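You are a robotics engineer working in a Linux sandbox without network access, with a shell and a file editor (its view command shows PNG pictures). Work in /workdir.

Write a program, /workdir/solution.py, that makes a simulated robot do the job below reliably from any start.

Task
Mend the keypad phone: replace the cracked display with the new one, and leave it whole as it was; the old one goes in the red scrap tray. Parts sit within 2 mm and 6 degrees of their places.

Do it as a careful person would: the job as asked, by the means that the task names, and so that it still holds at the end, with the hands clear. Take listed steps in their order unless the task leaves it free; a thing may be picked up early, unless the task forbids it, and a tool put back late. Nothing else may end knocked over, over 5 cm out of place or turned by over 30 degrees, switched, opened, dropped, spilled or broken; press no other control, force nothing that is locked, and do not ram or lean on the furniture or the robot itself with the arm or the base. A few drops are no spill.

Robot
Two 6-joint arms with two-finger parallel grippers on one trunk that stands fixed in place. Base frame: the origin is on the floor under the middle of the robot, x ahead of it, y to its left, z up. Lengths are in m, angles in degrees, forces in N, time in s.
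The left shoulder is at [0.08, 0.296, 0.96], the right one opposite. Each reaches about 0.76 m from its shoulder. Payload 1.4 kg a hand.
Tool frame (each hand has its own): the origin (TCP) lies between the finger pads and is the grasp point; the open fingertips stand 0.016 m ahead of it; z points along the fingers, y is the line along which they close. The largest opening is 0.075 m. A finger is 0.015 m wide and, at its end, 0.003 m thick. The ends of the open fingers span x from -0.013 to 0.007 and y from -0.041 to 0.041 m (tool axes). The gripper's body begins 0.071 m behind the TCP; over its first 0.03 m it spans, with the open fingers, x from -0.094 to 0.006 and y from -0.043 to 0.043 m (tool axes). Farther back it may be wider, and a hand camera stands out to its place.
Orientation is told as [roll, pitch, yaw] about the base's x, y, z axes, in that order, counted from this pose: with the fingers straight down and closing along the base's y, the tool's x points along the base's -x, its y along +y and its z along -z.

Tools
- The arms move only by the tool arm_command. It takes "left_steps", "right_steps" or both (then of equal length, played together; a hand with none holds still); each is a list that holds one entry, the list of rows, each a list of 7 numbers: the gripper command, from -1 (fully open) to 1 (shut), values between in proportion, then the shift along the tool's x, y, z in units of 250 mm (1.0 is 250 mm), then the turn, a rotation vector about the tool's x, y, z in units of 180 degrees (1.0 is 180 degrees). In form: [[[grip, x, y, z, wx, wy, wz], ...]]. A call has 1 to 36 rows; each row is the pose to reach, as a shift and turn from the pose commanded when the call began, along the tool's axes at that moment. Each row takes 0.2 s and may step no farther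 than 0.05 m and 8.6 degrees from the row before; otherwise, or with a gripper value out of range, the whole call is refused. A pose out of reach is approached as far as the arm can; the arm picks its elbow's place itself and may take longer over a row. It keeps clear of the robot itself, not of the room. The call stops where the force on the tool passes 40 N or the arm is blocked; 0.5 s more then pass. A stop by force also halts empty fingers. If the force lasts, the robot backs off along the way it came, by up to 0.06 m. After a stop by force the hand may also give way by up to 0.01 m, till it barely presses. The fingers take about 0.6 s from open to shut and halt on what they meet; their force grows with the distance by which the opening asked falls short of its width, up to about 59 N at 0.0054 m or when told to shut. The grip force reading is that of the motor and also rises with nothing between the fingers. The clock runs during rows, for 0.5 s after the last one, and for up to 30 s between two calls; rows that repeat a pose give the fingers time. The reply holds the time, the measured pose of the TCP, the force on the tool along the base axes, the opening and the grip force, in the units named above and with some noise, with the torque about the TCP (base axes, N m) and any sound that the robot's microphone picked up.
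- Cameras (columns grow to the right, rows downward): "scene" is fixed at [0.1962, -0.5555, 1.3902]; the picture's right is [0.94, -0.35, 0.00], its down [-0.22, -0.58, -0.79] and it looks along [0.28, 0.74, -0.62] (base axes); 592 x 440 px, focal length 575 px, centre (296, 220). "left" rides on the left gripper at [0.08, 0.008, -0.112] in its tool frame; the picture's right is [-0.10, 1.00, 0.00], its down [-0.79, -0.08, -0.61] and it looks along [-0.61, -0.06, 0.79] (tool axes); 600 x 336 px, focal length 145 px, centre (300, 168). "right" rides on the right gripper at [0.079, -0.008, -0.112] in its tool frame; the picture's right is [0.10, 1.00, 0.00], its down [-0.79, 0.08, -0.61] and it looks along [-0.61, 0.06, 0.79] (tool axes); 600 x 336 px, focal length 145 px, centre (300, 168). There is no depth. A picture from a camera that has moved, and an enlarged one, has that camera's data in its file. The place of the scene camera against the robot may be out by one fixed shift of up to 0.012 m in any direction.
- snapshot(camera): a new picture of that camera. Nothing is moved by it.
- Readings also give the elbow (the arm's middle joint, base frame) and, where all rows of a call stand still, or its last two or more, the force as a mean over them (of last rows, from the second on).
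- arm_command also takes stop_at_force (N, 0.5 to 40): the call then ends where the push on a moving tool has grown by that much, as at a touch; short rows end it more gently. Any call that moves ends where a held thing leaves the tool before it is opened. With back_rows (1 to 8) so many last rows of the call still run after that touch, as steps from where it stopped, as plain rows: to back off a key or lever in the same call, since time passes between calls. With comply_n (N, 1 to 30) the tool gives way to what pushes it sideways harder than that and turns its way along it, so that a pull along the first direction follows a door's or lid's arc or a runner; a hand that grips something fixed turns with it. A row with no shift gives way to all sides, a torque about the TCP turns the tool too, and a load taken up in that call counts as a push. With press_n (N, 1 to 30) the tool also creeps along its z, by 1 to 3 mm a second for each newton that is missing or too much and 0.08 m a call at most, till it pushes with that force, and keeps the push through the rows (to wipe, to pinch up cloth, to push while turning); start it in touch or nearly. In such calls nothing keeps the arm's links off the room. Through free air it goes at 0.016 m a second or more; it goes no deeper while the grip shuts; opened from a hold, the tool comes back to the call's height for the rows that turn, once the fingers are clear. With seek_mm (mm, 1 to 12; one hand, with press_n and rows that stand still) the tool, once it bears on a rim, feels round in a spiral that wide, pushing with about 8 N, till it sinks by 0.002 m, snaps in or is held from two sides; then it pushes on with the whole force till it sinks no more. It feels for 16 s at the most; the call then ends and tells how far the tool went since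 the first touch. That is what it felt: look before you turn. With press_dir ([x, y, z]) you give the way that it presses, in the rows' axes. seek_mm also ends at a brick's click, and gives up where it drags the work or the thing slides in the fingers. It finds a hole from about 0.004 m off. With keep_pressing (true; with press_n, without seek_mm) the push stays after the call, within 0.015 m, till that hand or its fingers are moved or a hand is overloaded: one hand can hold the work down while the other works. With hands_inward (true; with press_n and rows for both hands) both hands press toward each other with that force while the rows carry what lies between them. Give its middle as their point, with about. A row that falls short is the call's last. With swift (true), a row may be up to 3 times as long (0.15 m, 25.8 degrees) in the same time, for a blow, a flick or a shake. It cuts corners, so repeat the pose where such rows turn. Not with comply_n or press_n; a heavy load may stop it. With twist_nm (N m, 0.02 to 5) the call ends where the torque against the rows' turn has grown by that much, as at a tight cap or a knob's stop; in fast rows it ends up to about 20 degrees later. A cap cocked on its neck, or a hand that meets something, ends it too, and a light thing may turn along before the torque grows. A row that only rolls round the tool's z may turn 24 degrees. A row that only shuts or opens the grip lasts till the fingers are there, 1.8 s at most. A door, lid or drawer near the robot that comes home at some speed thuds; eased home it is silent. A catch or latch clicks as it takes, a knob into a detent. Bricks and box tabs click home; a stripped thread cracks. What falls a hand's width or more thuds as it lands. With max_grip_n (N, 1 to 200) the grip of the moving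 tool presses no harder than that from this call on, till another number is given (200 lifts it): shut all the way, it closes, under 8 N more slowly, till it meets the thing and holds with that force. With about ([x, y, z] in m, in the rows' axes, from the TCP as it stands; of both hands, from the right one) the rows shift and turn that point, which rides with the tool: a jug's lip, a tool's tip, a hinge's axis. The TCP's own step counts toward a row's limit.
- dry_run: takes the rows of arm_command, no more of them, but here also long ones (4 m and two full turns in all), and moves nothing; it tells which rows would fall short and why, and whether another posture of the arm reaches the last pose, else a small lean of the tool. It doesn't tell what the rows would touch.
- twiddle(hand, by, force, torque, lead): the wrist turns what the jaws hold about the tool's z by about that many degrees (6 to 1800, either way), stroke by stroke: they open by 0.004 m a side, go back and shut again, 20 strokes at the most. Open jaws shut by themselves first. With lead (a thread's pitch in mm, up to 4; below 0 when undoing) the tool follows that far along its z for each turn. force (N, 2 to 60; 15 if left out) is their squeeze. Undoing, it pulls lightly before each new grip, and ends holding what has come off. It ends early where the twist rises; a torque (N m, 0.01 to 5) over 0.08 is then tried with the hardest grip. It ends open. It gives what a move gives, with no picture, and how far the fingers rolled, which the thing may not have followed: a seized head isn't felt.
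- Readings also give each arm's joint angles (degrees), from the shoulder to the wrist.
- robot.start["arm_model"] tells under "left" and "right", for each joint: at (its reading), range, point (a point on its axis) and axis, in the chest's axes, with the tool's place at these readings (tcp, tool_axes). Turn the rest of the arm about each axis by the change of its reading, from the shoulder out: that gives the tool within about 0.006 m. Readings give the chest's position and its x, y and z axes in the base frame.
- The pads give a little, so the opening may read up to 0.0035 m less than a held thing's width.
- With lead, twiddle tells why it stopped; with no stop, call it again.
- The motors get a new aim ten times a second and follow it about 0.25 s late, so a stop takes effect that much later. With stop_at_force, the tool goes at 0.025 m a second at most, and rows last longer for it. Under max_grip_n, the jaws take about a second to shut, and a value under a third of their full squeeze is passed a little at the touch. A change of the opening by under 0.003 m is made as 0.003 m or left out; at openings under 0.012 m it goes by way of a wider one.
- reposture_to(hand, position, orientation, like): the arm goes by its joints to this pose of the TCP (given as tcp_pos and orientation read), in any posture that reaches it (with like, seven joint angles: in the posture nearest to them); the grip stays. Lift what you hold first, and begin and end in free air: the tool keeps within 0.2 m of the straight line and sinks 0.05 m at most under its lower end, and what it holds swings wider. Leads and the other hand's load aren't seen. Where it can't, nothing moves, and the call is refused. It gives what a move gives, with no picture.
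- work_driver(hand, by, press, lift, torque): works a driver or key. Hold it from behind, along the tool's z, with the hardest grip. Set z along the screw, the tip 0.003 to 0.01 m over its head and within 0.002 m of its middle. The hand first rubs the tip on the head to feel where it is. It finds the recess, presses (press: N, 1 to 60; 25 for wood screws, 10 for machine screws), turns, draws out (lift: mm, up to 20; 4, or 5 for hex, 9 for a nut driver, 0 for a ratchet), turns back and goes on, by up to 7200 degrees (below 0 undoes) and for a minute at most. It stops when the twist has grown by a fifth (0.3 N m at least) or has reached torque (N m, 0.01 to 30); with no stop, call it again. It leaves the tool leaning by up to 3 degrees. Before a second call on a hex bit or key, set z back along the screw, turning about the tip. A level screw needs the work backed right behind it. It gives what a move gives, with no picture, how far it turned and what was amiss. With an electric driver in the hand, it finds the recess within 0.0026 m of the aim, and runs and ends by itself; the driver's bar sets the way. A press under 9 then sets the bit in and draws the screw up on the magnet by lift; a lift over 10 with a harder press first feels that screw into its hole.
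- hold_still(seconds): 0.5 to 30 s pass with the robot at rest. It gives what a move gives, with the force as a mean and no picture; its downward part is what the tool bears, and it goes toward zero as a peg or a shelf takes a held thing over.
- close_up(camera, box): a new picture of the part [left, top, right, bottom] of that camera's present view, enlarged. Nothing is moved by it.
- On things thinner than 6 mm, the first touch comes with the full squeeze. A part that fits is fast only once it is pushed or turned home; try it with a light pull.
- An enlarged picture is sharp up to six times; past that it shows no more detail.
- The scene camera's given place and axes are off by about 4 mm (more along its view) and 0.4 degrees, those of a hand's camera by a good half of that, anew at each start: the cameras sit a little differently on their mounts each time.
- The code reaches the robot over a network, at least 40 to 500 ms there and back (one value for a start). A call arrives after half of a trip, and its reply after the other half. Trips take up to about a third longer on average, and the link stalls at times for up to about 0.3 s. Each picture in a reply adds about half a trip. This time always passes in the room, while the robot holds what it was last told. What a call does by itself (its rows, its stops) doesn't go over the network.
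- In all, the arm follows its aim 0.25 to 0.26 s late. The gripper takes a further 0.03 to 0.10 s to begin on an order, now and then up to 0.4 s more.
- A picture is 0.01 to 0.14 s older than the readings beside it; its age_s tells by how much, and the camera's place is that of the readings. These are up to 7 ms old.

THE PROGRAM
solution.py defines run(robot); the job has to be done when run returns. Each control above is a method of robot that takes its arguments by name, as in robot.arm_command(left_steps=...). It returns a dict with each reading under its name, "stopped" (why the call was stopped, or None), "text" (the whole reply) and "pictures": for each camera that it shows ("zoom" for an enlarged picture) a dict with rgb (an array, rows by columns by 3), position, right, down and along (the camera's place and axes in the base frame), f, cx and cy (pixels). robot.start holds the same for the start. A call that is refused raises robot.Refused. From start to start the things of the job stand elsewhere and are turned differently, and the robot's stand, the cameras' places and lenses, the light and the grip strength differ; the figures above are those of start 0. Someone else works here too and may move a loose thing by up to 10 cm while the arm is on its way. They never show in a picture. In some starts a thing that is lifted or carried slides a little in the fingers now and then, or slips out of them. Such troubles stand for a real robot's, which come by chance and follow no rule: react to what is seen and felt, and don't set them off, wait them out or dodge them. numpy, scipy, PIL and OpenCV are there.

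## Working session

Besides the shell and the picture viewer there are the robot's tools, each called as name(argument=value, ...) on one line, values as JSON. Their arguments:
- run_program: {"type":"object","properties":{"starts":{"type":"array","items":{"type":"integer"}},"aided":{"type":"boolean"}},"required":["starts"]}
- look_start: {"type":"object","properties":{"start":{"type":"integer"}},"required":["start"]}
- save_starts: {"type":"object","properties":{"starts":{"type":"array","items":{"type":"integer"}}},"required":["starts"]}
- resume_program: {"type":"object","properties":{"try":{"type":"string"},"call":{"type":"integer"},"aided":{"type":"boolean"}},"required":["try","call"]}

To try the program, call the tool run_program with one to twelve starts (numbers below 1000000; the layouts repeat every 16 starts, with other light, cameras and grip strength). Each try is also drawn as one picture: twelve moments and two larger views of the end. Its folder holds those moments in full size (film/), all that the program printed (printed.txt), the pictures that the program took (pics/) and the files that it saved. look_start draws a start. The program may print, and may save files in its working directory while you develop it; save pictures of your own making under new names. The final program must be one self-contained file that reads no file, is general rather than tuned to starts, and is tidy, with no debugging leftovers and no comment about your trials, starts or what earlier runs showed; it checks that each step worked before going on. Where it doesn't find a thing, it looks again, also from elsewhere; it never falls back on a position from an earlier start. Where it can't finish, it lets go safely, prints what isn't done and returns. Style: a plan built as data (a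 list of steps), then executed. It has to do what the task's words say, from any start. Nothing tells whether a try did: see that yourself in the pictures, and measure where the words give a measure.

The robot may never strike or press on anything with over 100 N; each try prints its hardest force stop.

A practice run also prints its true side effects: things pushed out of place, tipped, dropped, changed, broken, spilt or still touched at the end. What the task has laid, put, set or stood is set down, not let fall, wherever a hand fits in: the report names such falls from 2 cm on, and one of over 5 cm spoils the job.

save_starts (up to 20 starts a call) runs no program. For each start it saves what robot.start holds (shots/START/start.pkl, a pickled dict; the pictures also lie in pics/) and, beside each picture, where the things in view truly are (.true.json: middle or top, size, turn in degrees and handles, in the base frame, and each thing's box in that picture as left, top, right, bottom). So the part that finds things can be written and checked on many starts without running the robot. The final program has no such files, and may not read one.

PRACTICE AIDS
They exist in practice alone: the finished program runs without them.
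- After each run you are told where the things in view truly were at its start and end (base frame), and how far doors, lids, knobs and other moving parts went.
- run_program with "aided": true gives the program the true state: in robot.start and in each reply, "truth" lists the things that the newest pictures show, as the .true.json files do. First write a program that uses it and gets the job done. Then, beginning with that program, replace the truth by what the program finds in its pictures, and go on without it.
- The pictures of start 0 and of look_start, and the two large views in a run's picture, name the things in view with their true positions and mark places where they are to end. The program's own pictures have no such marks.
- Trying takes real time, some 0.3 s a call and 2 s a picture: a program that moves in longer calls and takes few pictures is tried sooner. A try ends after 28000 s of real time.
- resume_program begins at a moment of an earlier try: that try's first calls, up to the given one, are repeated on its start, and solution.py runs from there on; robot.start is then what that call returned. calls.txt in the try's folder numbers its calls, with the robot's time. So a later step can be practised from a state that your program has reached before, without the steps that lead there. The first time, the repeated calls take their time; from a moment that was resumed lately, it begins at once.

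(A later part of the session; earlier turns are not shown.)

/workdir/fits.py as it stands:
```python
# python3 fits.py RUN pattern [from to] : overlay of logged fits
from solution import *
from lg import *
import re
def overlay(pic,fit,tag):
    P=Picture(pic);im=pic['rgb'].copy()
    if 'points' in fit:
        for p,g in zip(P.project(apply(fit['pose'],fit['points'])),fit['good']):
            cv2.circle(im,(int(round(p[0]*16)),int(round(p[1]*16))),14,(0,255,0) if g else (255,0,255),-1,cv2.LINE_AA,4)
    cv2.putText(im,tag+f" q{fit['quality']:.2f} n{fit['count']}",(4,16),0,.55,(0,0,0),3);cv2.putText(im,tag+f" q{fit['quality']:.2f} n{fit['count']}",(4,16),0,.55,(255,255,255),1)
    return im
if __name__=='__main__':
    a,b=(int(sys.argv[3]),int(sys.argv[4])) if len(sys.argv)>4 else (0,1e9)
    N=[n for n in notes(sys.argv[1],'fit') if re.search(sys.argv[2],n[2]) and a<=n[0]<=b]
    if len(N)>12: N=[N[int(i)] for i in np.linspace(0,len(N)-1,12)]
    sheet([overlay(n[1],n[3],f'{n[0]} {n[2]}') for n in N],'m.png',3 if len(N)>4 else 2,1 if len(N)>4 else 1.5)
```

run_program(starts=[160,161,170,175,180,181,184,185,187,188,189,191])

```text
start 160: the program ran to its end; ended at 719 s after 420 calls; force stops 0; side effects: none; picture: runs/067_start160/film.png
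truly, at the start (base frame, m): new display middle [0.478, 0.289, 0.755], turned -99.0 degrees; keypad middle [0.5, 0.11, 0.775], turned -90.0 degrees; keypad phone body middle [0.5, 0.135, 0.766], turned -90.0 degrees; steel retainer middle [0.5, 0.155, 0.772], turned -90.0 degrees; blue front cover middle [0.5, 0.135, 0.774], turned -90.0 degrees; yellow guard middle [0.5, 0.188, 0.773], turned -90.0 degrees; yellow guard middle [0.5, 0.082, 0.773], turned -90.0 degrees; cracked display middle [0.5, 0.159, 0.771], turned -90.0 degrees; red scrap tray inside top [0.52, -0.165, 0.744], turned -90.0 degrees; display rest board middle [0.478, 0.289, 0.746], turned -103.0 degrees; red scrap tray middle [0.52, -0.165, 0.751], turned -90.0 degrees; phone repair leaflet middle [0.696, 0.065, 0.873], turned -90.0 degrees
truly, at the end (base frame, m): new display middle [0.5, 0.159, 0.771], turned -90.0 degrees; keypad middle [0.5, 0.11, 0.775], turned -90.0 degrees; keypad phone body middle [0.5, 0.135, 0.766], turned -90.0 degrees; steel retainer middle [0.5, 0.155, 0.772], turned -90.0 degrees; blue front cover middle [0.5, 0.135, 0.774], turned -90.0 degrees; yellow guard middle [0.5, 0.188, 0.773], turned -90.0 degrees; yellow guard middle [0.5, 0.082, 0.773], turned -90.0 degrees; cracked display middle [0.52, -0.167, 0.746], turned -90.0 degrees; red scrap tray inside top [0.52, -0.165, 0.744], turned -90.0 degrees; aluminium plunger middle [0.396, -0.491, 0.781], turned -90.0 degrees; aluminium plunger middle [0.396, -0.543, 0.781], turned -90.0 degrees; display rest board middle [0.478, 0.289, 0.746], turned -103.0 degrees; aluminium plunger middle [0.452, -0.543, 0.781], turned -90.0 degrees; green cartridge middle [0.508, -0.491, 0.789], turned -90.0 degrees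; cartridge board middle [0.48, -0.515, 0.749], turned -90.0 degrees; red cartridge middle [0.508, -0.543, 0.789], turned -90.0 degrees

start 161: the program ran to its end; ended at 711 s after 413 calls; force stops 0; side effects: none; picture: runs/067_start161/film.png
truly, at the start (base frame, m): new display middle [0.291, 0.144, 0.755], turned -80.0 degrees; keypad middle [0.4, 0.06, 0.775], turned -90.0 degrees; keypad phone body middle [0.4, 0.085, 0.766], turned -90.0 degrees; blue front cover middle [0.4, 0.085, 0.774], turned -90.0 degrees; yellow guard middle [0.4, 0.138, 0.773], turned -90.0 degrees; yellow guard middle [0.4, 0.032, 0.773], turned -90.0 degrees; cracked display middle [0.4, 0.109, 0.771], turned -90.0 degrees; red scrap tray inside top [0.42, -0.215, 0.744], turned -90.0 degrees; display rest board middle [0.291, 0.144, 0.746], turned -84.0 degrees; red scrap tray middle [0.42, -0.215, 0.751], turned -90.0 degrees; phone repair leaflet middle [0.58, 0.083, 0.873], turned -94.0 degrees; light switch rocker middle [0.684, 0.35, 1.193], turned to 7.0 degrees (shut -7.0, open 7.0)
truly, at the end (base frame, m): new display middle [0.4, 0.109, 0.771], turned -90.0 degrees; keypad middle [0.4, 0.06, 0.775], turned -90.0 degrees; keypad phone body middle [0.4, 0.085, 0.766], turned -90.0 degrees; steel retainer middle [0.4, 0.104, 0.772], turned -90.0 degrees; blue front cover middle [0.4, 0.085, 0.774], turned -90.0 degrees; yellow guard middle [0.4, 0.138, 0.773], turned -90.0 degrees; yellow guard middle [0.4, 0.032, 0.773], turned -91.0 degrees; cracked display middle [0.419, -0.216, 0.746], turned -90.0 degrees; red scrap tray inside top [0.42, -0.215, 0.744], turned -90.0 degrees; aluminium plunger middle [0.296, -0.541, 0.781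], turned -90.0 degrees; aluminium plunger middle [0.352, -0.541, 0.781], turned -90.0 degrees; green cartridge middle [0.408, -0.541, 0.789], turned -90.0 degrees; display rest board middle [0.291, 0.144, 0.746], turned -84.0 degrees; aluminium plunger middle [0.296, -0.593, 0.781], turned -90.0 degrees; red scrap tray middle [0.42, -0.215, 0.751], turned -90.0 degrees; aluminium plunger middle [0.352, -0.593, 0.781], turned -90.0 degrees
truly, parts that move: light switch rocker turns from -7 (shut) to 7 (open) degrees: 7 at the start, 7 to 7 on the way, 7 at the end

start 170: the program ran to its end; ended at 788 s after 493 calls; force stops 0; side effects: none; picture: runs/067_start170/film.png
truly, at the start (base frame, m): new display middle [0.388, 0.253, 0.755], turned -94.0 degrees; keypad middle [0.5, 0.11, 0.775], turned -90.0 degrees; keypad phone body middle [0.5, 0.135, 0.766], turned -90.0 degrees; blue front cover middle [0.5, 0.135, 0.774], turned -90.0 degrees; yellow guard middle [0.5, 0.188, 0.773], turned -90.0 degrees; yellow guard middle [0.5, 0.082, 0.773], turned -90.0 degrees; cracked display middle [0.5, 0.159, 0.771], turned -90.0 degrees; red scrap tray inside top [0.52, -0.165, 0.744], turned -90.0 degrees; display rest board middle [0.388, 0.253, 0.746], turned -98.0 degrees; red scrap tray middle [0.52, -0.165, 0.751], turned -90.0 degrees; phone repair leaflet middle [0.668, 0.198, 0.873], turned -90.0 degrees; aluminium plunger middle [0.396, -0.491, 0.781], turned -90.0 degrees
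truly, at the end (base frame, m): new display middle [0.5, 0.159, 0.771], turned -90.0 degrees; keypad middle [0.5, 0.11, 0.775], turned -90.0 degrees; keypad phone body middle [0.5, 0.135, 0.766], turned -90.0 degrees; steel retainer middle [0.5, 0.155, 0.772], turned -90.0 degrees; blue front cover middle [0.5, 0.135, 0.774], turned -90.0 degrees; yellow guard middle [0.5, 0.188, 0.773], turned -90.0 degrees; yellow guard middle [0.5, 0.082, 0.773], turned -90.0 degrees; cracked display middle [0.52, -0.166, 0.746], turned -90.0 degrees; red scrap tray inside top [0.52, -0.165, 0.744], turned -90.0 degrees; aluminium plunger middle [0.396, -0.491, 0.781], turned -90.0 degrees; display rest board middle [0.388, 0.253, 0.746], turned -98.0 degrees; aluminium plunger middle [0.396, -0.543, 0.781], turned -90.0 degrees; aluminium plunger middle [0.452, -0.543, 0.781], turned -90.0 degrees; green cartridge middle [0.508, -0.491, 0.789], turned -90.0 degrees; cartridge board middle [0.48, -0.515, 0.749], turned -90.0 degrees; red cartridge middle [0.508, -0.543, 0.789], turned -90.0 degrees
Trouble in scrap cracked display: the cracked display was not where it had been

start 175: the program ran to its end; ended at 824 s after 449 calls; force stops 0; side effects: none; picture: runs/067_start175/film.png
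truly, at the start (base frame, m): new display middle [0.344, 0.105, 0.755], turned -117.0 degrees; keypad middle [0.45, -0.04, 0.775], turned -90.0 degrees; keypad phone body middle [0.45, -0.015, 0.766], turned -90.0 degrees; blue front cover middle [0.45, -0.015, 0.774], turned -90.0 degrees; yellow guard middle [0.45, 0.038, 0.773], turned -90.0 degrees; yellow guard middle [0.45, -0.068, 0.773], turned -90.0 degrees; cracked display middle [0.45, 0.009, 0.771], turned -90.0 degrees; red scrap tray inside top [0.47, -0.315, 0.744], turned -90.0 degrees; display rest board middle [0.344, 0.105, 0.746], turned -121.0 degrees; red scrap tray middle [0.47, -0.315, 0.751], turned -90.0 degrees; phone repair leaflet middle [0.635, -0.012, 0.873], turned -87.0 degrees
truly, at the end (base frame, m): new display middle [0.45, 0.009, 0.771], turned -90.0 degrees; keypad middle [0.45, -0.04, 0.775], turned -90.0 degrees; keypad phone body middle [0.45, -0.015, 0.766], turned -90.0 degrees; steel retainer middle [0.45, 0.004, 0.772], turned -90.0 degrees; blue front cover middle [0.45, -0.015, 0.774], turned -90.0 degrees; yellow guard middle [0.45, 0.038, 0.773], turned -90.0 degrees; yellow guard middle [0.45, -0.068, 0.773], turned -90.0 degrees; cracked display middle [0.47, -0.315, 0.746], turned -90.0 degrees; red scrap tray inside top [0.47, -0.315, 0.744], turned -90.0 degrees; red scrap tray middle [0.47, -0.315, 0.751], turned -90.0 degrees; display rest board middle [0.344, 0.105, 0.746], turned -121.0 degrees; aluminium plunger middle [0.346, -0.641, 0.781], turned -90.0 degrees; aluminium plunger middle [0.402, -0.641, 0.781], turned -90.0 degrees; green cartridge middle [0.458, -0.641, 0.789], turned -90.0 degrees; aluminium plunger middle [0.346, -0.693, 0.781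], turned -90.0 degrees; aluminium plunger middle [0.402, -0.693, 0.781], turned -90.0 degrees

start 180: the program ran to its end; ended at 859 s after 523 calls; force stops 0; side effects: none; picture: runs/067_start180/film.png
truly, at the start (base frame, m): new display middle [0.509, 0.215, 0.755], turned -119.0 degrees; keypad middle [0.5, 0.01, 0.775], turned -90.0 degrees; keypad phone body middle [0.5, 0.035, 0.766], turned -90.0 degrees; steel retainer middle [0.5, 0.055, 0.772], turned -90.0 degrees; blue front cover middle [0.5, 0.035, 0.774], turned -90.0 degrees; yellow guard middle [0.5, 0.088, 0.773], turned -90.0 degrees; yellow guard middle [0.5, -0.018, 0.773], turned -90.0 degrees; cracked display middle [0.5, 0.059, 0.771], turned -90.0 degrees; red scrap tray inside top [0.52, -0.265, 0.744], turned -90.0 degrees; red scrap tray middle [0.52, -0.265, 0.751], turned -90.0 degrees; display rest board middle [0.509, 0.215, 0.746], turned -123.0 degrees; phone repair leaflet middle [0.688, 0.001, 0.873], turned -90.0 degrees
truly, at the end (base frame, m): new display middle [0.5, 0.059, 0.771], turned -90.0 degrees; keypad middle [0.5, 0.01, 0.775], turned -90.0 degrees; keypad phone body middle [0.5, 0.035, 0.766], turned -90.0 degrees; steel retainer middle [0.5, 0.055, 0.772], turned -90.0 degrees; blue front cover middle [0.5, 0.035, 0.774], turned -90.0 degrees; yellow guard middle [0.5, 0.088, 0.773], turned -90.0 degrees; yellow guard middle [0.5, -0.018, 0.773], turned -91.0 degrees; cracked display middle [0.522, -0.265, 0.746], turned -90.0 degrees; red scrap tray inside top [0.52, -0.265, 0.744], turned -90.0 degrees; aluminium plunger middle [0.396, -0.591, 0.781], turned -90.0 degrees; display rest board middle [0.509, 0.215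, 0.746], turned -123.0 degrees; red scrap tray middle [0.52, -0.265, 0.751], turned -90.0 degrees; aluminium plunger middle [0.452, -0.591, 0.781], turned -90.0 degrees; aluminium plunger middle [0.396, -0.643, 0.781], turned -90.0 degrees; green cartridge middle [0.508, -0.591, 0.789], turned -90.0 degrees; aluminium plunger middle [0.452, -0.643, 0.781], turned -90.0 degrees
Trouble in scrap cracked display: the fingers missed the cracked display
Trouble in scrap cracked display: the fingers missed the cracked display
Trouble in put on retainer: the retainer was not where it had been
Trouble in check cover: the cover does not show in its seat

start 181: the program ran to its end; ended at 772 s after 466 calls; force stops 0; side effects: none; picture: runs/067_start181/film.png
truly, at the start (base frame, m): new display middle [0.389, 0.213, 0.755], turned -91.0 degrees; keypad middle [0.45, -0.04, 0.775], turned -90.0 degrees; keypad phone body middle [0.45, -0.015, 0.766], turned -90.0 degrees; blue front cover middle [0.45, -0.015, 0.774], turned -90.0 degrees; yellow guard middle [0.45, 0.038, 0.773], turned -90.0 degrees; yellow guard middle [0.45, -0.068, 0.773], turned -90.0 degrees; cracked display middle [0.45, 0.009, 0.771], turned -90.0 degrees; red scrap tray inside top [0.47, -0.315, 0.744], turned -90.0 degrees; display rest board middle [0.389, 0.213, 0.746], turned -95.0 degrees; red scrap tray middle [0.47, -0.315, 0.751], turned -90.0 degrees; phone repair leaflet middle [0.612, -0.005, 0.873], turned -92.0 degrees
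truly, at the end (base frame, m): new display middle [0.45, 0.009, 0.771], turned -90.0 degrees; keypad middle [0.45, -0.04, 0.775], turned -90.0 degrees; keypad phone body middle [0.45, -0.015, 0.766], turned -90.0 degrees; steel retainer middle [0.45, 0.004, 0.772], turned -90.0 degrees; blue front cover middle [0.45, -0.015, 0.774], turned -90.0 degrees; yellow guard middle [0.45, 0.038, 0.773], turned -90.0 degrees; yellow guard middle [0.45, -0.068, 0.773], turned -90.0 degrees; cracked display middle [0.472, -0.315, 0.746], turned -90.0 degrees; red scrap tray inside top [0.47, -0.315, 0.744], turned -90.0 degrees; red scrap tray middle [0.47, -0.315, 0.751], turned -90.0 degrees; display rest board middle [0.389, 0.213, 0.746], turned -95.0 degrees; aluminium plunger middle [0.346, -0.641, 0.781], turned -90.0 degrees; aluminium plunger middle [0.402, -0.641, 0.781], turned -90.0 degrees; green cartridge middle [0.458, -0.641, 0.789], turned -90.0 degrees; aluminium plunger middle [0.346, -0.693, 0.781], turned -90.0 degrees; aluminium plunger middle [0.402, -0.693, 0.781], turned -90.0 degrees

start 184: the program ran to its end; ended at 680 s after 449 calls; force stops 0; side effects: none; picture: runs/067_start184/film.png
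truly, at the start (base frame, m): new display middle [0.344, 0.187, 0.755], turned -70.0 degrees; keypad middle [0.45, 0.06, 0.775], turned -90.0 degrees; keypad phone body middle [0.45, 0.085, 0.766], turned -90.0 degrees; blue front cover middle [0.45, 0.085, 0.774], turned -90.0 degrees; yellow guard middle [0.45, 0.138, 0.773], turned -90.0 degrees; yellow guard middle [0.45, 0.032, 0.773], turned -90.0 degrees; cracked display middle [0.45, 0.109, 0.771], turned -90.0 degrees; red scrap tray inside top [0.47, -0.215, 0.744], turned -90.0 degrees; display rest board middle [0.344, 0.187, 0.746], turned -74.0 degrees; phone repair leaflet middle [0.618, 0.109, 0.873], turned -94.0 degrees; red scrap tray middle [0.47, -0.215, 0.751], turned -90.0 degrees
truly, at the end (base frame, m): new display middle [0.45, 0.109, 0.771], turned -90.0 degrees; keypad middle [0.45, 0.06, 0.775], turned -90.0 degrees; keypad phone body middle [0.45, 0.085, 0.766], turned -90.0 degrees; steel retainer middle [0.45, 0.104, 0.772], turned -90.0 degrees; blue front cover middle [0.45, 0.085, 0.774], turned -90.0 degrees; yellow guard middle [0.45, 0.138, 0.773], turned -90.0 degrees; yellow guard middle [0.45, 0.032, 0.773], turned -90.0 degrees; cracked display middle [0.472, -0.215, 0.746], turned -90.0 degrees; red scrap tray inside top [0.47, -0.215, 0.744], turned -90.0 degrees; aluminium plunger middle [0.346, -0.541, 0.781], turned -90.0 degrees; display rest board middle [0.344, 0.187, 0.746], turned -74.0 degrees; aluminium plunger middle [0.402, -0.541, 0.781], turned -90.0 degrees; aluminium plunger middle [0.346, -0.593, 0.781], turned -90.0 degrees; green cartridge middle [0.458, -0.541, 0.789], turned -90.0 degrees; red scrap tray middle [0.47, -0.215, 0.751], turned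 -90.0 degrees; aluminium plunger middle [0.402, -0.593, 0.781], turned -90.0 degrees

start 185: the program ran to its end; ended at 678 s after 460 calls; force stops 0; side effects: none; picture: runs/067_start185/film.png
truly, at the start (base frame, m): new display middle [0.38, 0.249, 0.755], turned -54.0 degrees; keypad middle [0.4, 0.01, 0.775], turned -90.0 degrees; keypad phone body middle [0.4, 0.035, 0.766], turned -90.0 degrees; blue front cover middle [0.4, 0.035, 0.774], turned -90.0 degrees; yellow guard middle [0.4, 0.088, 0.773], turned -90.0 degrees; yellow guard middle [0.4, -0.018, 0.773], turned -90.0 degrees; cracked display middle [0.4, 0.059, 0.771], turned -90.0 degrees; red scrap tray inside top [0.42, -0.265, 0.744], turned -90.0 degrees; display rest board middle [0.38, 0.249, 0.746], turned -58.0 degrees; phone repair leaflet middle [0.578, 0.036, 0.873], turned -86.0 degrees; red scrap tray middle [0.42, -0.265, 0.751], turned -90.0 degrees
truly, at the end (base frame, m): new display middle [0.4, 0.059, 0.771], turned -90.0 degrees; keypad middle [0.4, 0.01, 0.775], turned -90.0 degrees; keypad phone body middle [0.4, 0.035, 0.766], turned -90.0 degrees; steel retainer middle [0.4, 0.055, 0.772], turned -90.0 degrees; blue front cover middle [0.4, 0.035, 0.774], turned -90.0 degrees; yellow guard middle [0.4, 0.088, 0.773], turned -90.0 degrees; yellow guard middle [0.4, -0.018, 0.773], turned -90.0 degrees; cracked display middle [0.42, -0.265, 0.746], turned -90.0 degrees; red scrap tray inside top [0.42, -0.265, 0.744], turned -90.0 degrees; display rest board middle [0.38, 0.249, 0.746], turned -58.0 degrees; red scrap tray middle [0.42, -0.265, 0.751], turned -90.0 degrees; aluminium plunger middle [0.296, -0.591, 0.781], turned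 -90.0 degrees; aluminium plunger middle [0.352, -0.591, 0.781], turned -90.0 degrees; green cartridge middle [0.408, -0.591, 0.789], turned -90.0 degrees; aluminium plunger middle [0.296, -0.643, 0.781], turned -90.0 degrees; blue cartridge middle [0.464, -0.591, 0.789], turned -90.0 degrees

start 187: the program ran to its end; ended at 803 s after 499 calls; force stops 0; side effects: none; picture: runs/067_start187/film.png
truly, at the start (base frame, m): new display middle [0.344, 0.187, 0.755], turned -89.0 degrees; keypad middle [0.45, 0.01, 0.775], turned -90.0 degrees; keypad phone body middle [0.45, 0.035, 0.766], turned -90.0 degrees; blue front cover middle [0.45, 0.035, 0.774], turned -90.0 degrees; yellow guard middle [0.45, 0.088, 0.773], turned -90.0 degrees; yellow guard middle [0.45, -0.018, 0.773], turned -90.0 degrees; cracked display middle [0.45, 0.059, 0.771], turned -90.0 degrees; red scrap tray inside top [0.47, -0.265, 0.744], turned -90.0 degrees; display rest board middle [0.344, 0.187, 0.746], turned -93.0 degrees; red scrap tray middle [0.47, -0.265, 0.751], turned -90.0 degrees; phone repair leaflet middle [0.628, 0.09, 0.873], turned -84.0 degrees; aluminium plunger middle [0.346, -0.591, 0.781], turned -90.0 degrees
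truly, at the end (base frame, m): new display middle [0.45, 0.059, 0.771], turned -90.0 degrees; keypad middle [0.45, 0.01, 0.775], turned -90.0 degrees; keypad phone body middle [0.45, 0.035, 0.766], turned -90.0 degrees; blue front cover middle [0.45, 0.035, 0.774], turned -90.0 degrees; yellow guard middle [0.45, 0.088, 0.773], turned -90.0 degrees; yellow guard middle [0.45, -0.018, 0.773], turned -90.0 degrees; cracked display middle [0.469, -0.265, 0.746], turned -90.0 degrees; red scrap tray inside top [0.47, -0.265, 0.744], turned -90.0 degrees; display rest board middle [0.344, 0.187, 0.746], turned -93.0 degrees; aluminium plunger middle [0.346, -0.591, 0.781], turned -90.0 degrees; red scrap tray middle [0.47, -0.265, 0.751], turned -90.0 degrees; aluminium plunger middle [0.402, -0.591, 0.781], turned -90.0 degrees; green cartridge middle [0.458, -0.591, 0.789], turned -90.0 degrees; aluminium plunger middle [0.346, -0.643, 0.781], turned -90.0 degrees; aluminium plunger middle [0.402, -0.643, 0.781], turned -90.0 degrees; cartridge board middle [0.43, -0.615, 0.749], turned -90.0 degrees

start 188: the program ran to its end; ended at 1015 s after 572 calls; force stops 0; side effects: none; picture: runs/067_start188/film.png
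truly, at the start (base frame, m): new display middle [0.538, 0.374, 0.755], turned -86.0 degrees; keypad middle [0.55, 0.11, 0.775], turned -90.0 degrees; keypad phone body middle [0.55, 0.135, 0.766], turned -90.0 degrees; steel retainer middle [0.55, 0.155, 0.772], turned -90.0 degrees; blue front cover middle [0.55, 0.135, 0.774], turned -90.0 degrees; yellow guard middle [0.55, 0.188, 0.773], turned -90.0 degrees; yellow guard middle [0.55, 0.082, 0.773], turned -90.0 degrees; cracked display middle [0.55, 0.159, 0.771], turned -90.0 degrees; red scrap tray inside top [0.57, -0.165, 0.744], turned -90.0 degrees; display rest board middle [0.538, 0.374, 0.746], turned -90.0 degrees; red scrap tray middle [0.57, -0.165, 0.751], turned -90.0 degrees; phone repair leaflet middle [0.727, 0.186, 0.873], turned -94.0 degrees
truly, at the end (base frame, m): new display middle [0.55, 0.159, 0.771], turned -90.0 degrees; keypad middle [0.55, 0.11, 0.775], turned -90.0 degrees; keypad phone body middle [0.55, 0.135, 0.766], turned -90.0 degrees; steel retainer middle [0.55, 0.155, 0.772], turned -90.0 degrees; blue front cover middle [0.55, 0.135, 0.774], turned -90.0 degrees; yellow guard middle [0.55, 0.188, 0.773], turned -90.0 degrees; yellow guard middle [0.55, 0.082, 0.773], turned -90.0 degrees; cracked display middle [0.573, -0.164, 0.746], turned 0.0 degrees; red scrap tray inside top [0.57, -0.165, 0.744], turned -90.0 degrees; aluminium plunger middle [0.446, -0.491, 0.781], turned -90.0 degrees; aluminium plunger middle [0.446, -0.543, 0.781], turned -90.0 degrees; aluminium plunger middle [0.502, -0.491, 0.781], turned -90.0 degrees; display rest board middle [0.538, 0.374, 0.746], turned -90.0 degrees; aluminium plunger middle [0.502, -0.543, 0.781], turned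 -90.0 degrees; green cartridge middle [0.558, -0.491, 0.789], turned -90.0 degrees; cartridge board middle [0.53, -0.515, 0.749], turned -90.0 degrees
Trouble in scrap cracked display: the fingers missed the cracked display
Trouble in scrap cracked display: the fingers missed the cracked display

start 189: the program ran to its end; ended at 1021 s after 506 calls; force stops 0; side effects: none; picture: runs/067_start189/film.png
truly, at the start (base frame, m): new display middle [0.406, 0.118, 0.755], turned -91.0 degrees; keypad middle [0.45, -0.09, 0.775], turned -90.0 degrees; keypad phone body middle [0.45, -0.065, 0.766], turned -90.0 degrees; blue front cover middle [0.45, -0.065, 0.774], turned -90.0 degrees; yellow guard middle [0.45, -0.012, 0.773], turned -90.0 degrees; yellow guard middle [0.45, -0.118, 0.773], turned -90.0 degrees; cracked display middle [0.45, -0.041, 0.771], turned -90.0 degrees; red scrap tray inside top [0.47, -0.365, 0.744], turned -90.0 degrees; display rest board middle [0.406, 0.118, 0.746], turned -95.0 degrees; red scrap tray middle [0.47, -0.365, 0.751], turned -90.0 degrees; phone repair leaflet middle [0.635, -0.049, 0.873], turned -90.0 degrees
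truly, at the end (base frame, m): new display middle [0.45, -0.041, 0.771], turned -90.0 degrees; keypad middle [0.45, -0.09, 0.775], turned -90.0 degrees; keypad phone body middle [0.45, -0.065, 0.766], turned -90.0 degrees; steel retainer middle [0.45, -0.046, 0.772], turned -90.0 degrees; blue front cover middle [0.45, -0.065, 0.774], turned -90.0 degrees; yellow guard middle [0.45, -0.012, 0.773], turned -90.0 degrees; yellow guard middle [0.45, -0.118, 0.773], turned 90.0 degrees; cracked display middle [0.471, -0.364, 0.746], turned -90.0 degrees; red scrap tray inside top [0.47, -0.365, 0.744], turned -90.0 degrees; red scrap tray middle [0.47, -0.365, 0.751], turned -90.0 degrees; display rest board middle [0.406, 0.118, 0.746], turned -95.0 degrees; aluminium plunger middle [0.346, -0.691, 0.781], turned -90.0 degrees; aluminium plunger middle [0.402, -0.691, 0.781], turned -90.0 degrees; green cartridge middle [0.458, -0.691, 0.789], turned -90.0 degrees; aluminium plunger middle [0.346, -0.743, 0.781], turned -90.0 degrees; aluminium plunger middle [0.402, -0.743, 0.781], turned -90.0 degrees
Trouble in scrap cracked display: the fingers missed the cracked display
Trouble in put on bottom guard: the bottom guard was not where it had been

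start 191: the program ran to its end; ended at 748 s after 469 calls; force stops 0; side effects: none; picture: runs/067_start191/film.png
truly, at the start (base frame, m): new display middle [0.344, 0.105, 0.755], turned -117.0 degrees; keypad middle [0.45, -0.04, 0.775], turned -90.0 degrees; keypad phone body middle [0.45, -0.015, 0.766], turned -90.0 degrees; blue front cover middle [0.45, -0.015, 0.774], turned -90.0 degrees; yellow guard middle [0.45, 0.038, 0.773], turned -90.0 degrees; yellow guard middle [0.45, -0.068, 0.773], turned -90.0 degrees; cracked display middle [0.45, 0.009, 0.771], turned -90.0 degrees; red scrap tray inside top [0.47, -0.315, 0.744], turned -90.0 degrees; display rest board middle [0.344, 0.105, 0.746], turned -121.0 degrees; red scrap tray middle [0.47, -0.315, 0.751], turned -90.0 degrees; phone repair leaflet middle [0.635, -0.012, 0.873], turned -87.0 degrees
truly, at the end (base frame, m): new display middle [0.45, 0.009, 0.771], turned -90.0 degrees; keypad middle [0.45, -0.04, 0.775], turned -90.0 degrees; keypad phone body middle [0.45, -0.015, 0.766], turned -90.0 degrees; steel retainer middle [0.45, 0.004, 0.772], turned -90.0 degrees; blue front cover middle [0.45, -0.015, 0.774], turned -90.0 degrees; yellow guard middle [0.45, 0.038, 0.773], turned -90.0 degrees; yellow guard middle [0.45, -0.068, 0.773], turned -90.0 degrees; cracked display middle [0.47, -0.315, 0.746], turned -90.0 degrees; red scrap tray inside top [0.47, -0.315, 0.744], turned -90.0 degrees; red scrap tray middle [0.47, -0.315, 0.751], turned -90.0 degrees; display rest board middle [0.344, 0.105, 0.746], turned -121.0 degrees; aluminium plunger middle [0.346, -0.641, 0.781], turned -90.0 degrees; aluminium plunger middle [0.402, -0.641, 0.781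], turned -90.0 degrees; green cartridge middle [0.458, -0.641, 0.789], turned -90.0 degrees; aluminium plunger middle [0.346, -0.693, 0.781], turned -90.0 degrees; aluminium plunger middle [0.402, -0.693, 0.781], turned -90.0 degrees
Trouble in scrap cracked display: the fingers missed the cracked display
```

```bash
cd /workdir; sed -n '/^put_on bottom/,$p' runs/067_start189/dev.txt | grep -v " try" | sed 's/  */ /g' | cut -c1-100; grep "spot" runs/067_start189/dev.txt; echo ====; sed -n '/^check/,$p' runs/067_start180/dev.txt | sed 's/  */ /g' | cut -c1-100;  sed -n '/^put_on retainer/,/^put_on keyp/p' runs/067_start180/dev.txt | grep -v " try" | sed 's/  */ /g' | cut -c1-100 | head -14; grep "spot ret" runs/067_start180/dev.txt
```

```text
put_on bottom guard 388 736.9 87
 carry bottom guard right 0.0 0.0 0.0 0.0
 not seen bottom guard 0.68 142 3.8 -2.9 -6.0 -0.2 0.1 -0.3
 not seen bottom guard 0.68 120 3.7 -2.8 -5.9 -0.2 0.1 -0.3
 askew 63.5 -0.4 -26.0 0.6 0.2 -0.3 0.59 0.0
Trouble in put on bottom guard: the bottom guard was not where it had been
put_on bottom guard 394 750.4 88
 sighting 0.47 [122. 2.] 0
 sighting 0.35 [120. -16.] -10
 sighting 0.34 [118. 22.] 10
 not seen bottom guard 0.7 62 3.5 -2.4 -0.2 0.0 -0.0 -0.4
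 not seen bottom guard 0.71 60 5.6 15.1 0.6 -0.0 0.0 -0.4
 not seen bottom guard 0.61 56 7.8 -13.7 -0.0 0.0 0.0 -0.4
 strewn 126.2 -0.6 0.6 -11.5 0.0 -0.1 0.75 53 -5.1
 strewn 126.2 -0.6 0.6 0.0 18.0 179.0 0.75 53 -5.1
 strewn 116.2 -1.0 3.8 27.9 18.0 174.7 0.65 63 -3.5
 strewn 116.2 -1.0 3.8 -11.6 18.1 -2.2 0.65 63 -3.5
 strewn 126.8 -5.5 13.7 0.2 0.2 -0.8 0.65 48 13.5
 strewn 126.8 -5.5 13.7 0.3 -0.3 179.2 0.65 48 13.5
 strewn 110.3 1.1 4.7 0.8 86.7 -0.6 0.96 88 0.1
 strewn 110.7 1.1 6.6 0.8 98.9 -0.5 0.98 84 -0.0
 found bottom guard 110.0 1.1 4.5 126.9 -0.9 126.9 True
 spot bottom guard right 50.0 -100.0 0.0 0.0 0.0 45.0 91.6
 carry bottom guard right 0.0 90.0 0.0 0.0
 at 0.1 0.5 0.0 -0.1 0.1 -0.1 0.89
 grip 57.4 0.3 -0.1 -0.4 -0.1 0.1 -0.0
 pull 26.3 0 
 held 0.0 0.0 0.0 0.0 0.0 0.0 0.99
 held 0.0 0.0 0.0 0.0 0.0 0.0 0.99
 down 0 -0.3 0.1 -0.0 0.1 0.2 0.2 -0.6 -1.8 8.2
 strewn 42.8 -112.2 14.1 -1.3 1.9 45.1 0.66 49 13.7
 strewn 42.8 -112.2 14.1 -2.4 -1.6 -134.9 0.66 49 13.7
 strewn 37.3 -118.7 15.0 -41.0 73.3 27.9 0.63 44 4.5
 strewn 37.3 -118.7 15.0 -91.5 -51.2 -113.5 0.63 44 4.5
 strewn 53.1 -98.7 4.0 96.4 40.2 -103.8 0.99 82 -0.5
 strewn 55.7 -101.1 3.9 96.7 38.9 -103.3 0.99 82 -1.2
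 found bottom guard 55.5 -101.4 4.5 35.1 -84.9 35.1 True
 spot bottom guard right 50.0 -100.0 0.0 0.0 0.0 0.0 90.2
 carry bottom guard right 90.0 0.0 155.9 90.0
 at 0.7 -0.6 -1.0 -0.5 0.1 -0.3 0.85
 grip 57.4 1.2 -0.4 -1.3 -0.2 0.1 -0.2
 pull 31.1 0 
 held 0.0 -0.0 -0.0 -0.0 0.0 -0.0 0.99
 held wide 0.48
 held 0.0 0.1 -0.3 0.1 0.2 -0.0 0.48
 down 0 -0.9 -1.5 0.1 -0.7 0.7 0.2 -3.0 -1.9 10.6
 strewn 51.0 -99.8 -0.3 4.2 -3.6 179.8 0.98 124 -1.6
 strewn 49.6 -98.6 0.9 15.5 12.0 -0.4 0.98 124 -7.7
 strewn 50.3 -100.9 0.8 -13.9 -8.4 -178.8 0.99 115 -2.6
 found bottom guard 50.3 -100.9 0.0 0.0 0.0 0.0 True
 carry bottom guard right 0.0 0.0 180.0 0.0
 at 0.1 0.1 0.1 -0.2 -0.1 -0.1 0.94
 grip 57.4 0.1 0.0 -0.1 -0.2 -0.1 -0.1
 pull 28.6 0 
 held -0.1 -0.0 -0.6 0.0 -0.9 0.0 0.93
 at 0.6 0.5 -0.8 -0.3 0.8 0.0 0.91
 offered 0.2 0.0 0.9 -0.3 0.8 -0.1 0.93 0.98 7.4
 home bottom guard 0.2 -0.1 0.1 0.1 0.1 -0.0 1.0 119
check cover keypad top guard bottom guard 498 1002.2 181
 home cover 0.0 -0.0 -0.3 -0.3 0.0 -0.1 0.94 187
 home keypad 0.2 0.1 0.1 0.3 -0.1 -0.1 0.86 314
 home top guard -0.1 -0.1 -0.2 -0.0 -0.0 0.4 1.0 91
 home bottom guard 0.2 -0.4 -0.0 -0.1 0.0 -0.1 1.0 184
withdraw 505 1008.9 186
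Done: the phone is whole with the new display, and the cracked one is in the tray.
  spot cover right   0.0 -100.0   0.0   0.0   0.0   0.0   7.0
  spot bottom guard right 120.0   0.0   0.0   0.0   0.0   0.0   5.7
  spot keypad right 100.0 -90.0   0.0   0.0   0.0   0.0   7.7
  spot top guard left -100.0 -100.0   0.0   0.0   0.0   0.0  11.3
  spot retainer right 180.0   0.0   0.0   0.0   0.0   0.0  11.5
  spot bottom guard right  50.0 -100.0   0.0   0.0   0.0  45.0  91.6
  spot bottom guard right  50.0 -100.0   0.0   0.0   0.0   0.0  90.2
====
check cover keypad top guard bottom guard 511 838.0 127
 home cover 0.3 0.1 0.0 -0.0 0.0 -0.0 0.02 3
Trouble in check cover: the cover does not show in its seat
check cover keypad top guard bottom guard 515 843.8 129
 home cover -0.0 0.1 -0.3 0.0 0.1 0.1 0.87 194
 home keypad 0.2 -0.1 0.3 0.3 -0.1 -0.4 0.91 277
 home top guard -0.3 -0.1 0.2 -0.2 0.1 0.0 0.97 109
 home bottom guard 0.0 -0.3 0.1 0.2 -0.1 -1.1 0.99 137
withdraw 522 848.4 134
Done: the phone is whole with the new display, and the cracked one is in the tray.
put_on retainer new display 332 559.5 92
 carry retainer left 0.0 0.0 180.0 1.0
 not seen retainer 0.02 3 -6.7 7.4 0.0 0.0 0.0 -2.4
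 not seen retainer 0.0 0 -23.0 -20.7 0.0 -0.0 -0.0 15.0
 askew -235.5 -88.5 -29.0 -0.0 -0.0 -0.3 0.0 0.0
Trouble in put on retainer: the retainer was not where it had been
put_on retainer new display 338 566.7 93
 sighting 0.71 [-336. -37.] 0
 sighting 0.26 [-140. -123.] 90
 sighting 0.21 [-294. -25.] -180
 found retainer -337.0 -37.1 0.0 0.0 0.0 1.9 False
 carry retainer left 0.0 0.0 180.0 1.0
 at 0.1 -0.9 -0.7 -0.1 -0.1 -0.3 0.91
 grip 38.6 0.0 -0.6 -0.6 -0.1 -0.1 -0.3
  spot retainer left -260.0 -90.0   0.0   0.0   0.0   0.0  10.6
```

```bash
cd /workdir && sed -n '/^take_off bottom/,/^take_off keyp/p' runs/067_start189/dev.txt | sed 's/  */ /g' | cut -c1-100; python3 lg.py 067_start189 62 76; python3 fits.py 067_start180 "jig|home" 511 519
```

```text
take_off bottom guard 50 94.0 22
 carry bottom guard right 0.0 0.0 0.0 3.0
 eye 77.8 -8.3 -113.7 -30.5 -27.7 81.2 0.84
 try 0.3 0.2 0.5 -0.0 -0.1 0.0
 at -0.2 0.1 0.3 -0.1 0.0 0.0 0.92
 grip 57.4 -0.2 -0.2 0.0 -0.1 -0.0 0.1
 pull 25.1 0 pop
 held wide 0.69
 held 4.7 0.0 -3.2 0.0 -12.3 -0.1 0.89
 hanging 0.14 62
 held wide 0.0
 held wide 0.64
 held 6.1 0.0 -7.1 0.0 -14.8 -0.0 0.92
 down 2 0.0 -1.5 -13.0 -0.5 1.5 -0.4 -4.4 -0.9 6.7
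take_off cover 81 160.9 33
 carry cover right 0.0 0.0 180.0 0.7
 try -0.2 -1.7 -1.6 -0.3 -0.1 0.1
 at 0.1 -0.9 -1.7 -0.3 -0.1 -0.0 0.89
 try 0.9 -0.2 0.7 -0.2 -0.1 0.1
 at 1.3 -0.6 0.5 -0.2 -0.2 0.1 0.88
 grip 51.1 1.4 -0.5 0.3 -0.2 -0.3 0.1
 pull 24.6 0 pop
 held 0.2 -0.1 -0.7 -0.0 -0.4 -0.1 0.87
 hanging 0.16 47
 held -0.2 -0.0 -0.1 -0.0 -0.2 0.0 0.9
 down 0 -1.2 -0.2 -0.4 -0.1 0.1 -0.2 -0.8 0.8 8.1
take_off keypad 109 215.7 37
62 arm_ r 4 | [0.4508, -0.1192, 0.7863] [-2.0, 2.2, -91.9] [-0.4, 0.1, 0.3] 0.067  
64 arm_ r 7 max_grip_n=30 | [0.4506, -0.1191, 0.786] [-2.0, 2.1, -91.9] [0.1, -1.3, 0.4] 0.0574  
65 arm_ r 8 | [0.4446, -0.1214, 0.8112] [-3.7, 1.5, -92.0] [-0.3, -1.0, -1.7] 0.0574 pop 
66 arm_ r 3 | [0.4443, -0.1212, 0.8245] [-3.5, 1.6, -92.0] [1.6, -0.5, -3.6] 0.0574  
67 arm_ r 3 | [0.4504, -0.119, 0.8246] [-2.0, 2.1, -92.0] [2.4, -0.1, -0.7] 0.0574  
70 arm_ r 3 | [0.4489, -0.119, 0.8288] [-2.3, 2.1, -91.9] [-3.8, -2.1, -1.0] 0.0574  
71 arm_ r 5 | [0.4545, -0.189, 0.8304] [-1.5, 14.8, -92.8] [5.0, 0.6, -0.8] 0.0574  
73 arm_ r 9 | [0.4548, -0.191, 0.7854] [-2.4, 29.5, -93.5] [1.6, 0.2, 1.7] 0.0574  
74 arm_ r 7 | [0.4554, -0.1914, 0.7719] [-2.2, 29.6, -93.5] [-0.1, -0.3, 1.1] 0.0574  
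75 arm_ r 3 | [0.4548, -0.1915, 0.7646] [-2.4, 29.6, -93.6] [0.5, 0.6, 1.3] 0.0574  
76 arm_ r 3 | [0.454, -0.1905, 0.7613] [-2.3, 30.2, -93.4] [-0.9, -0.3, 4.1] 0.0574  
```

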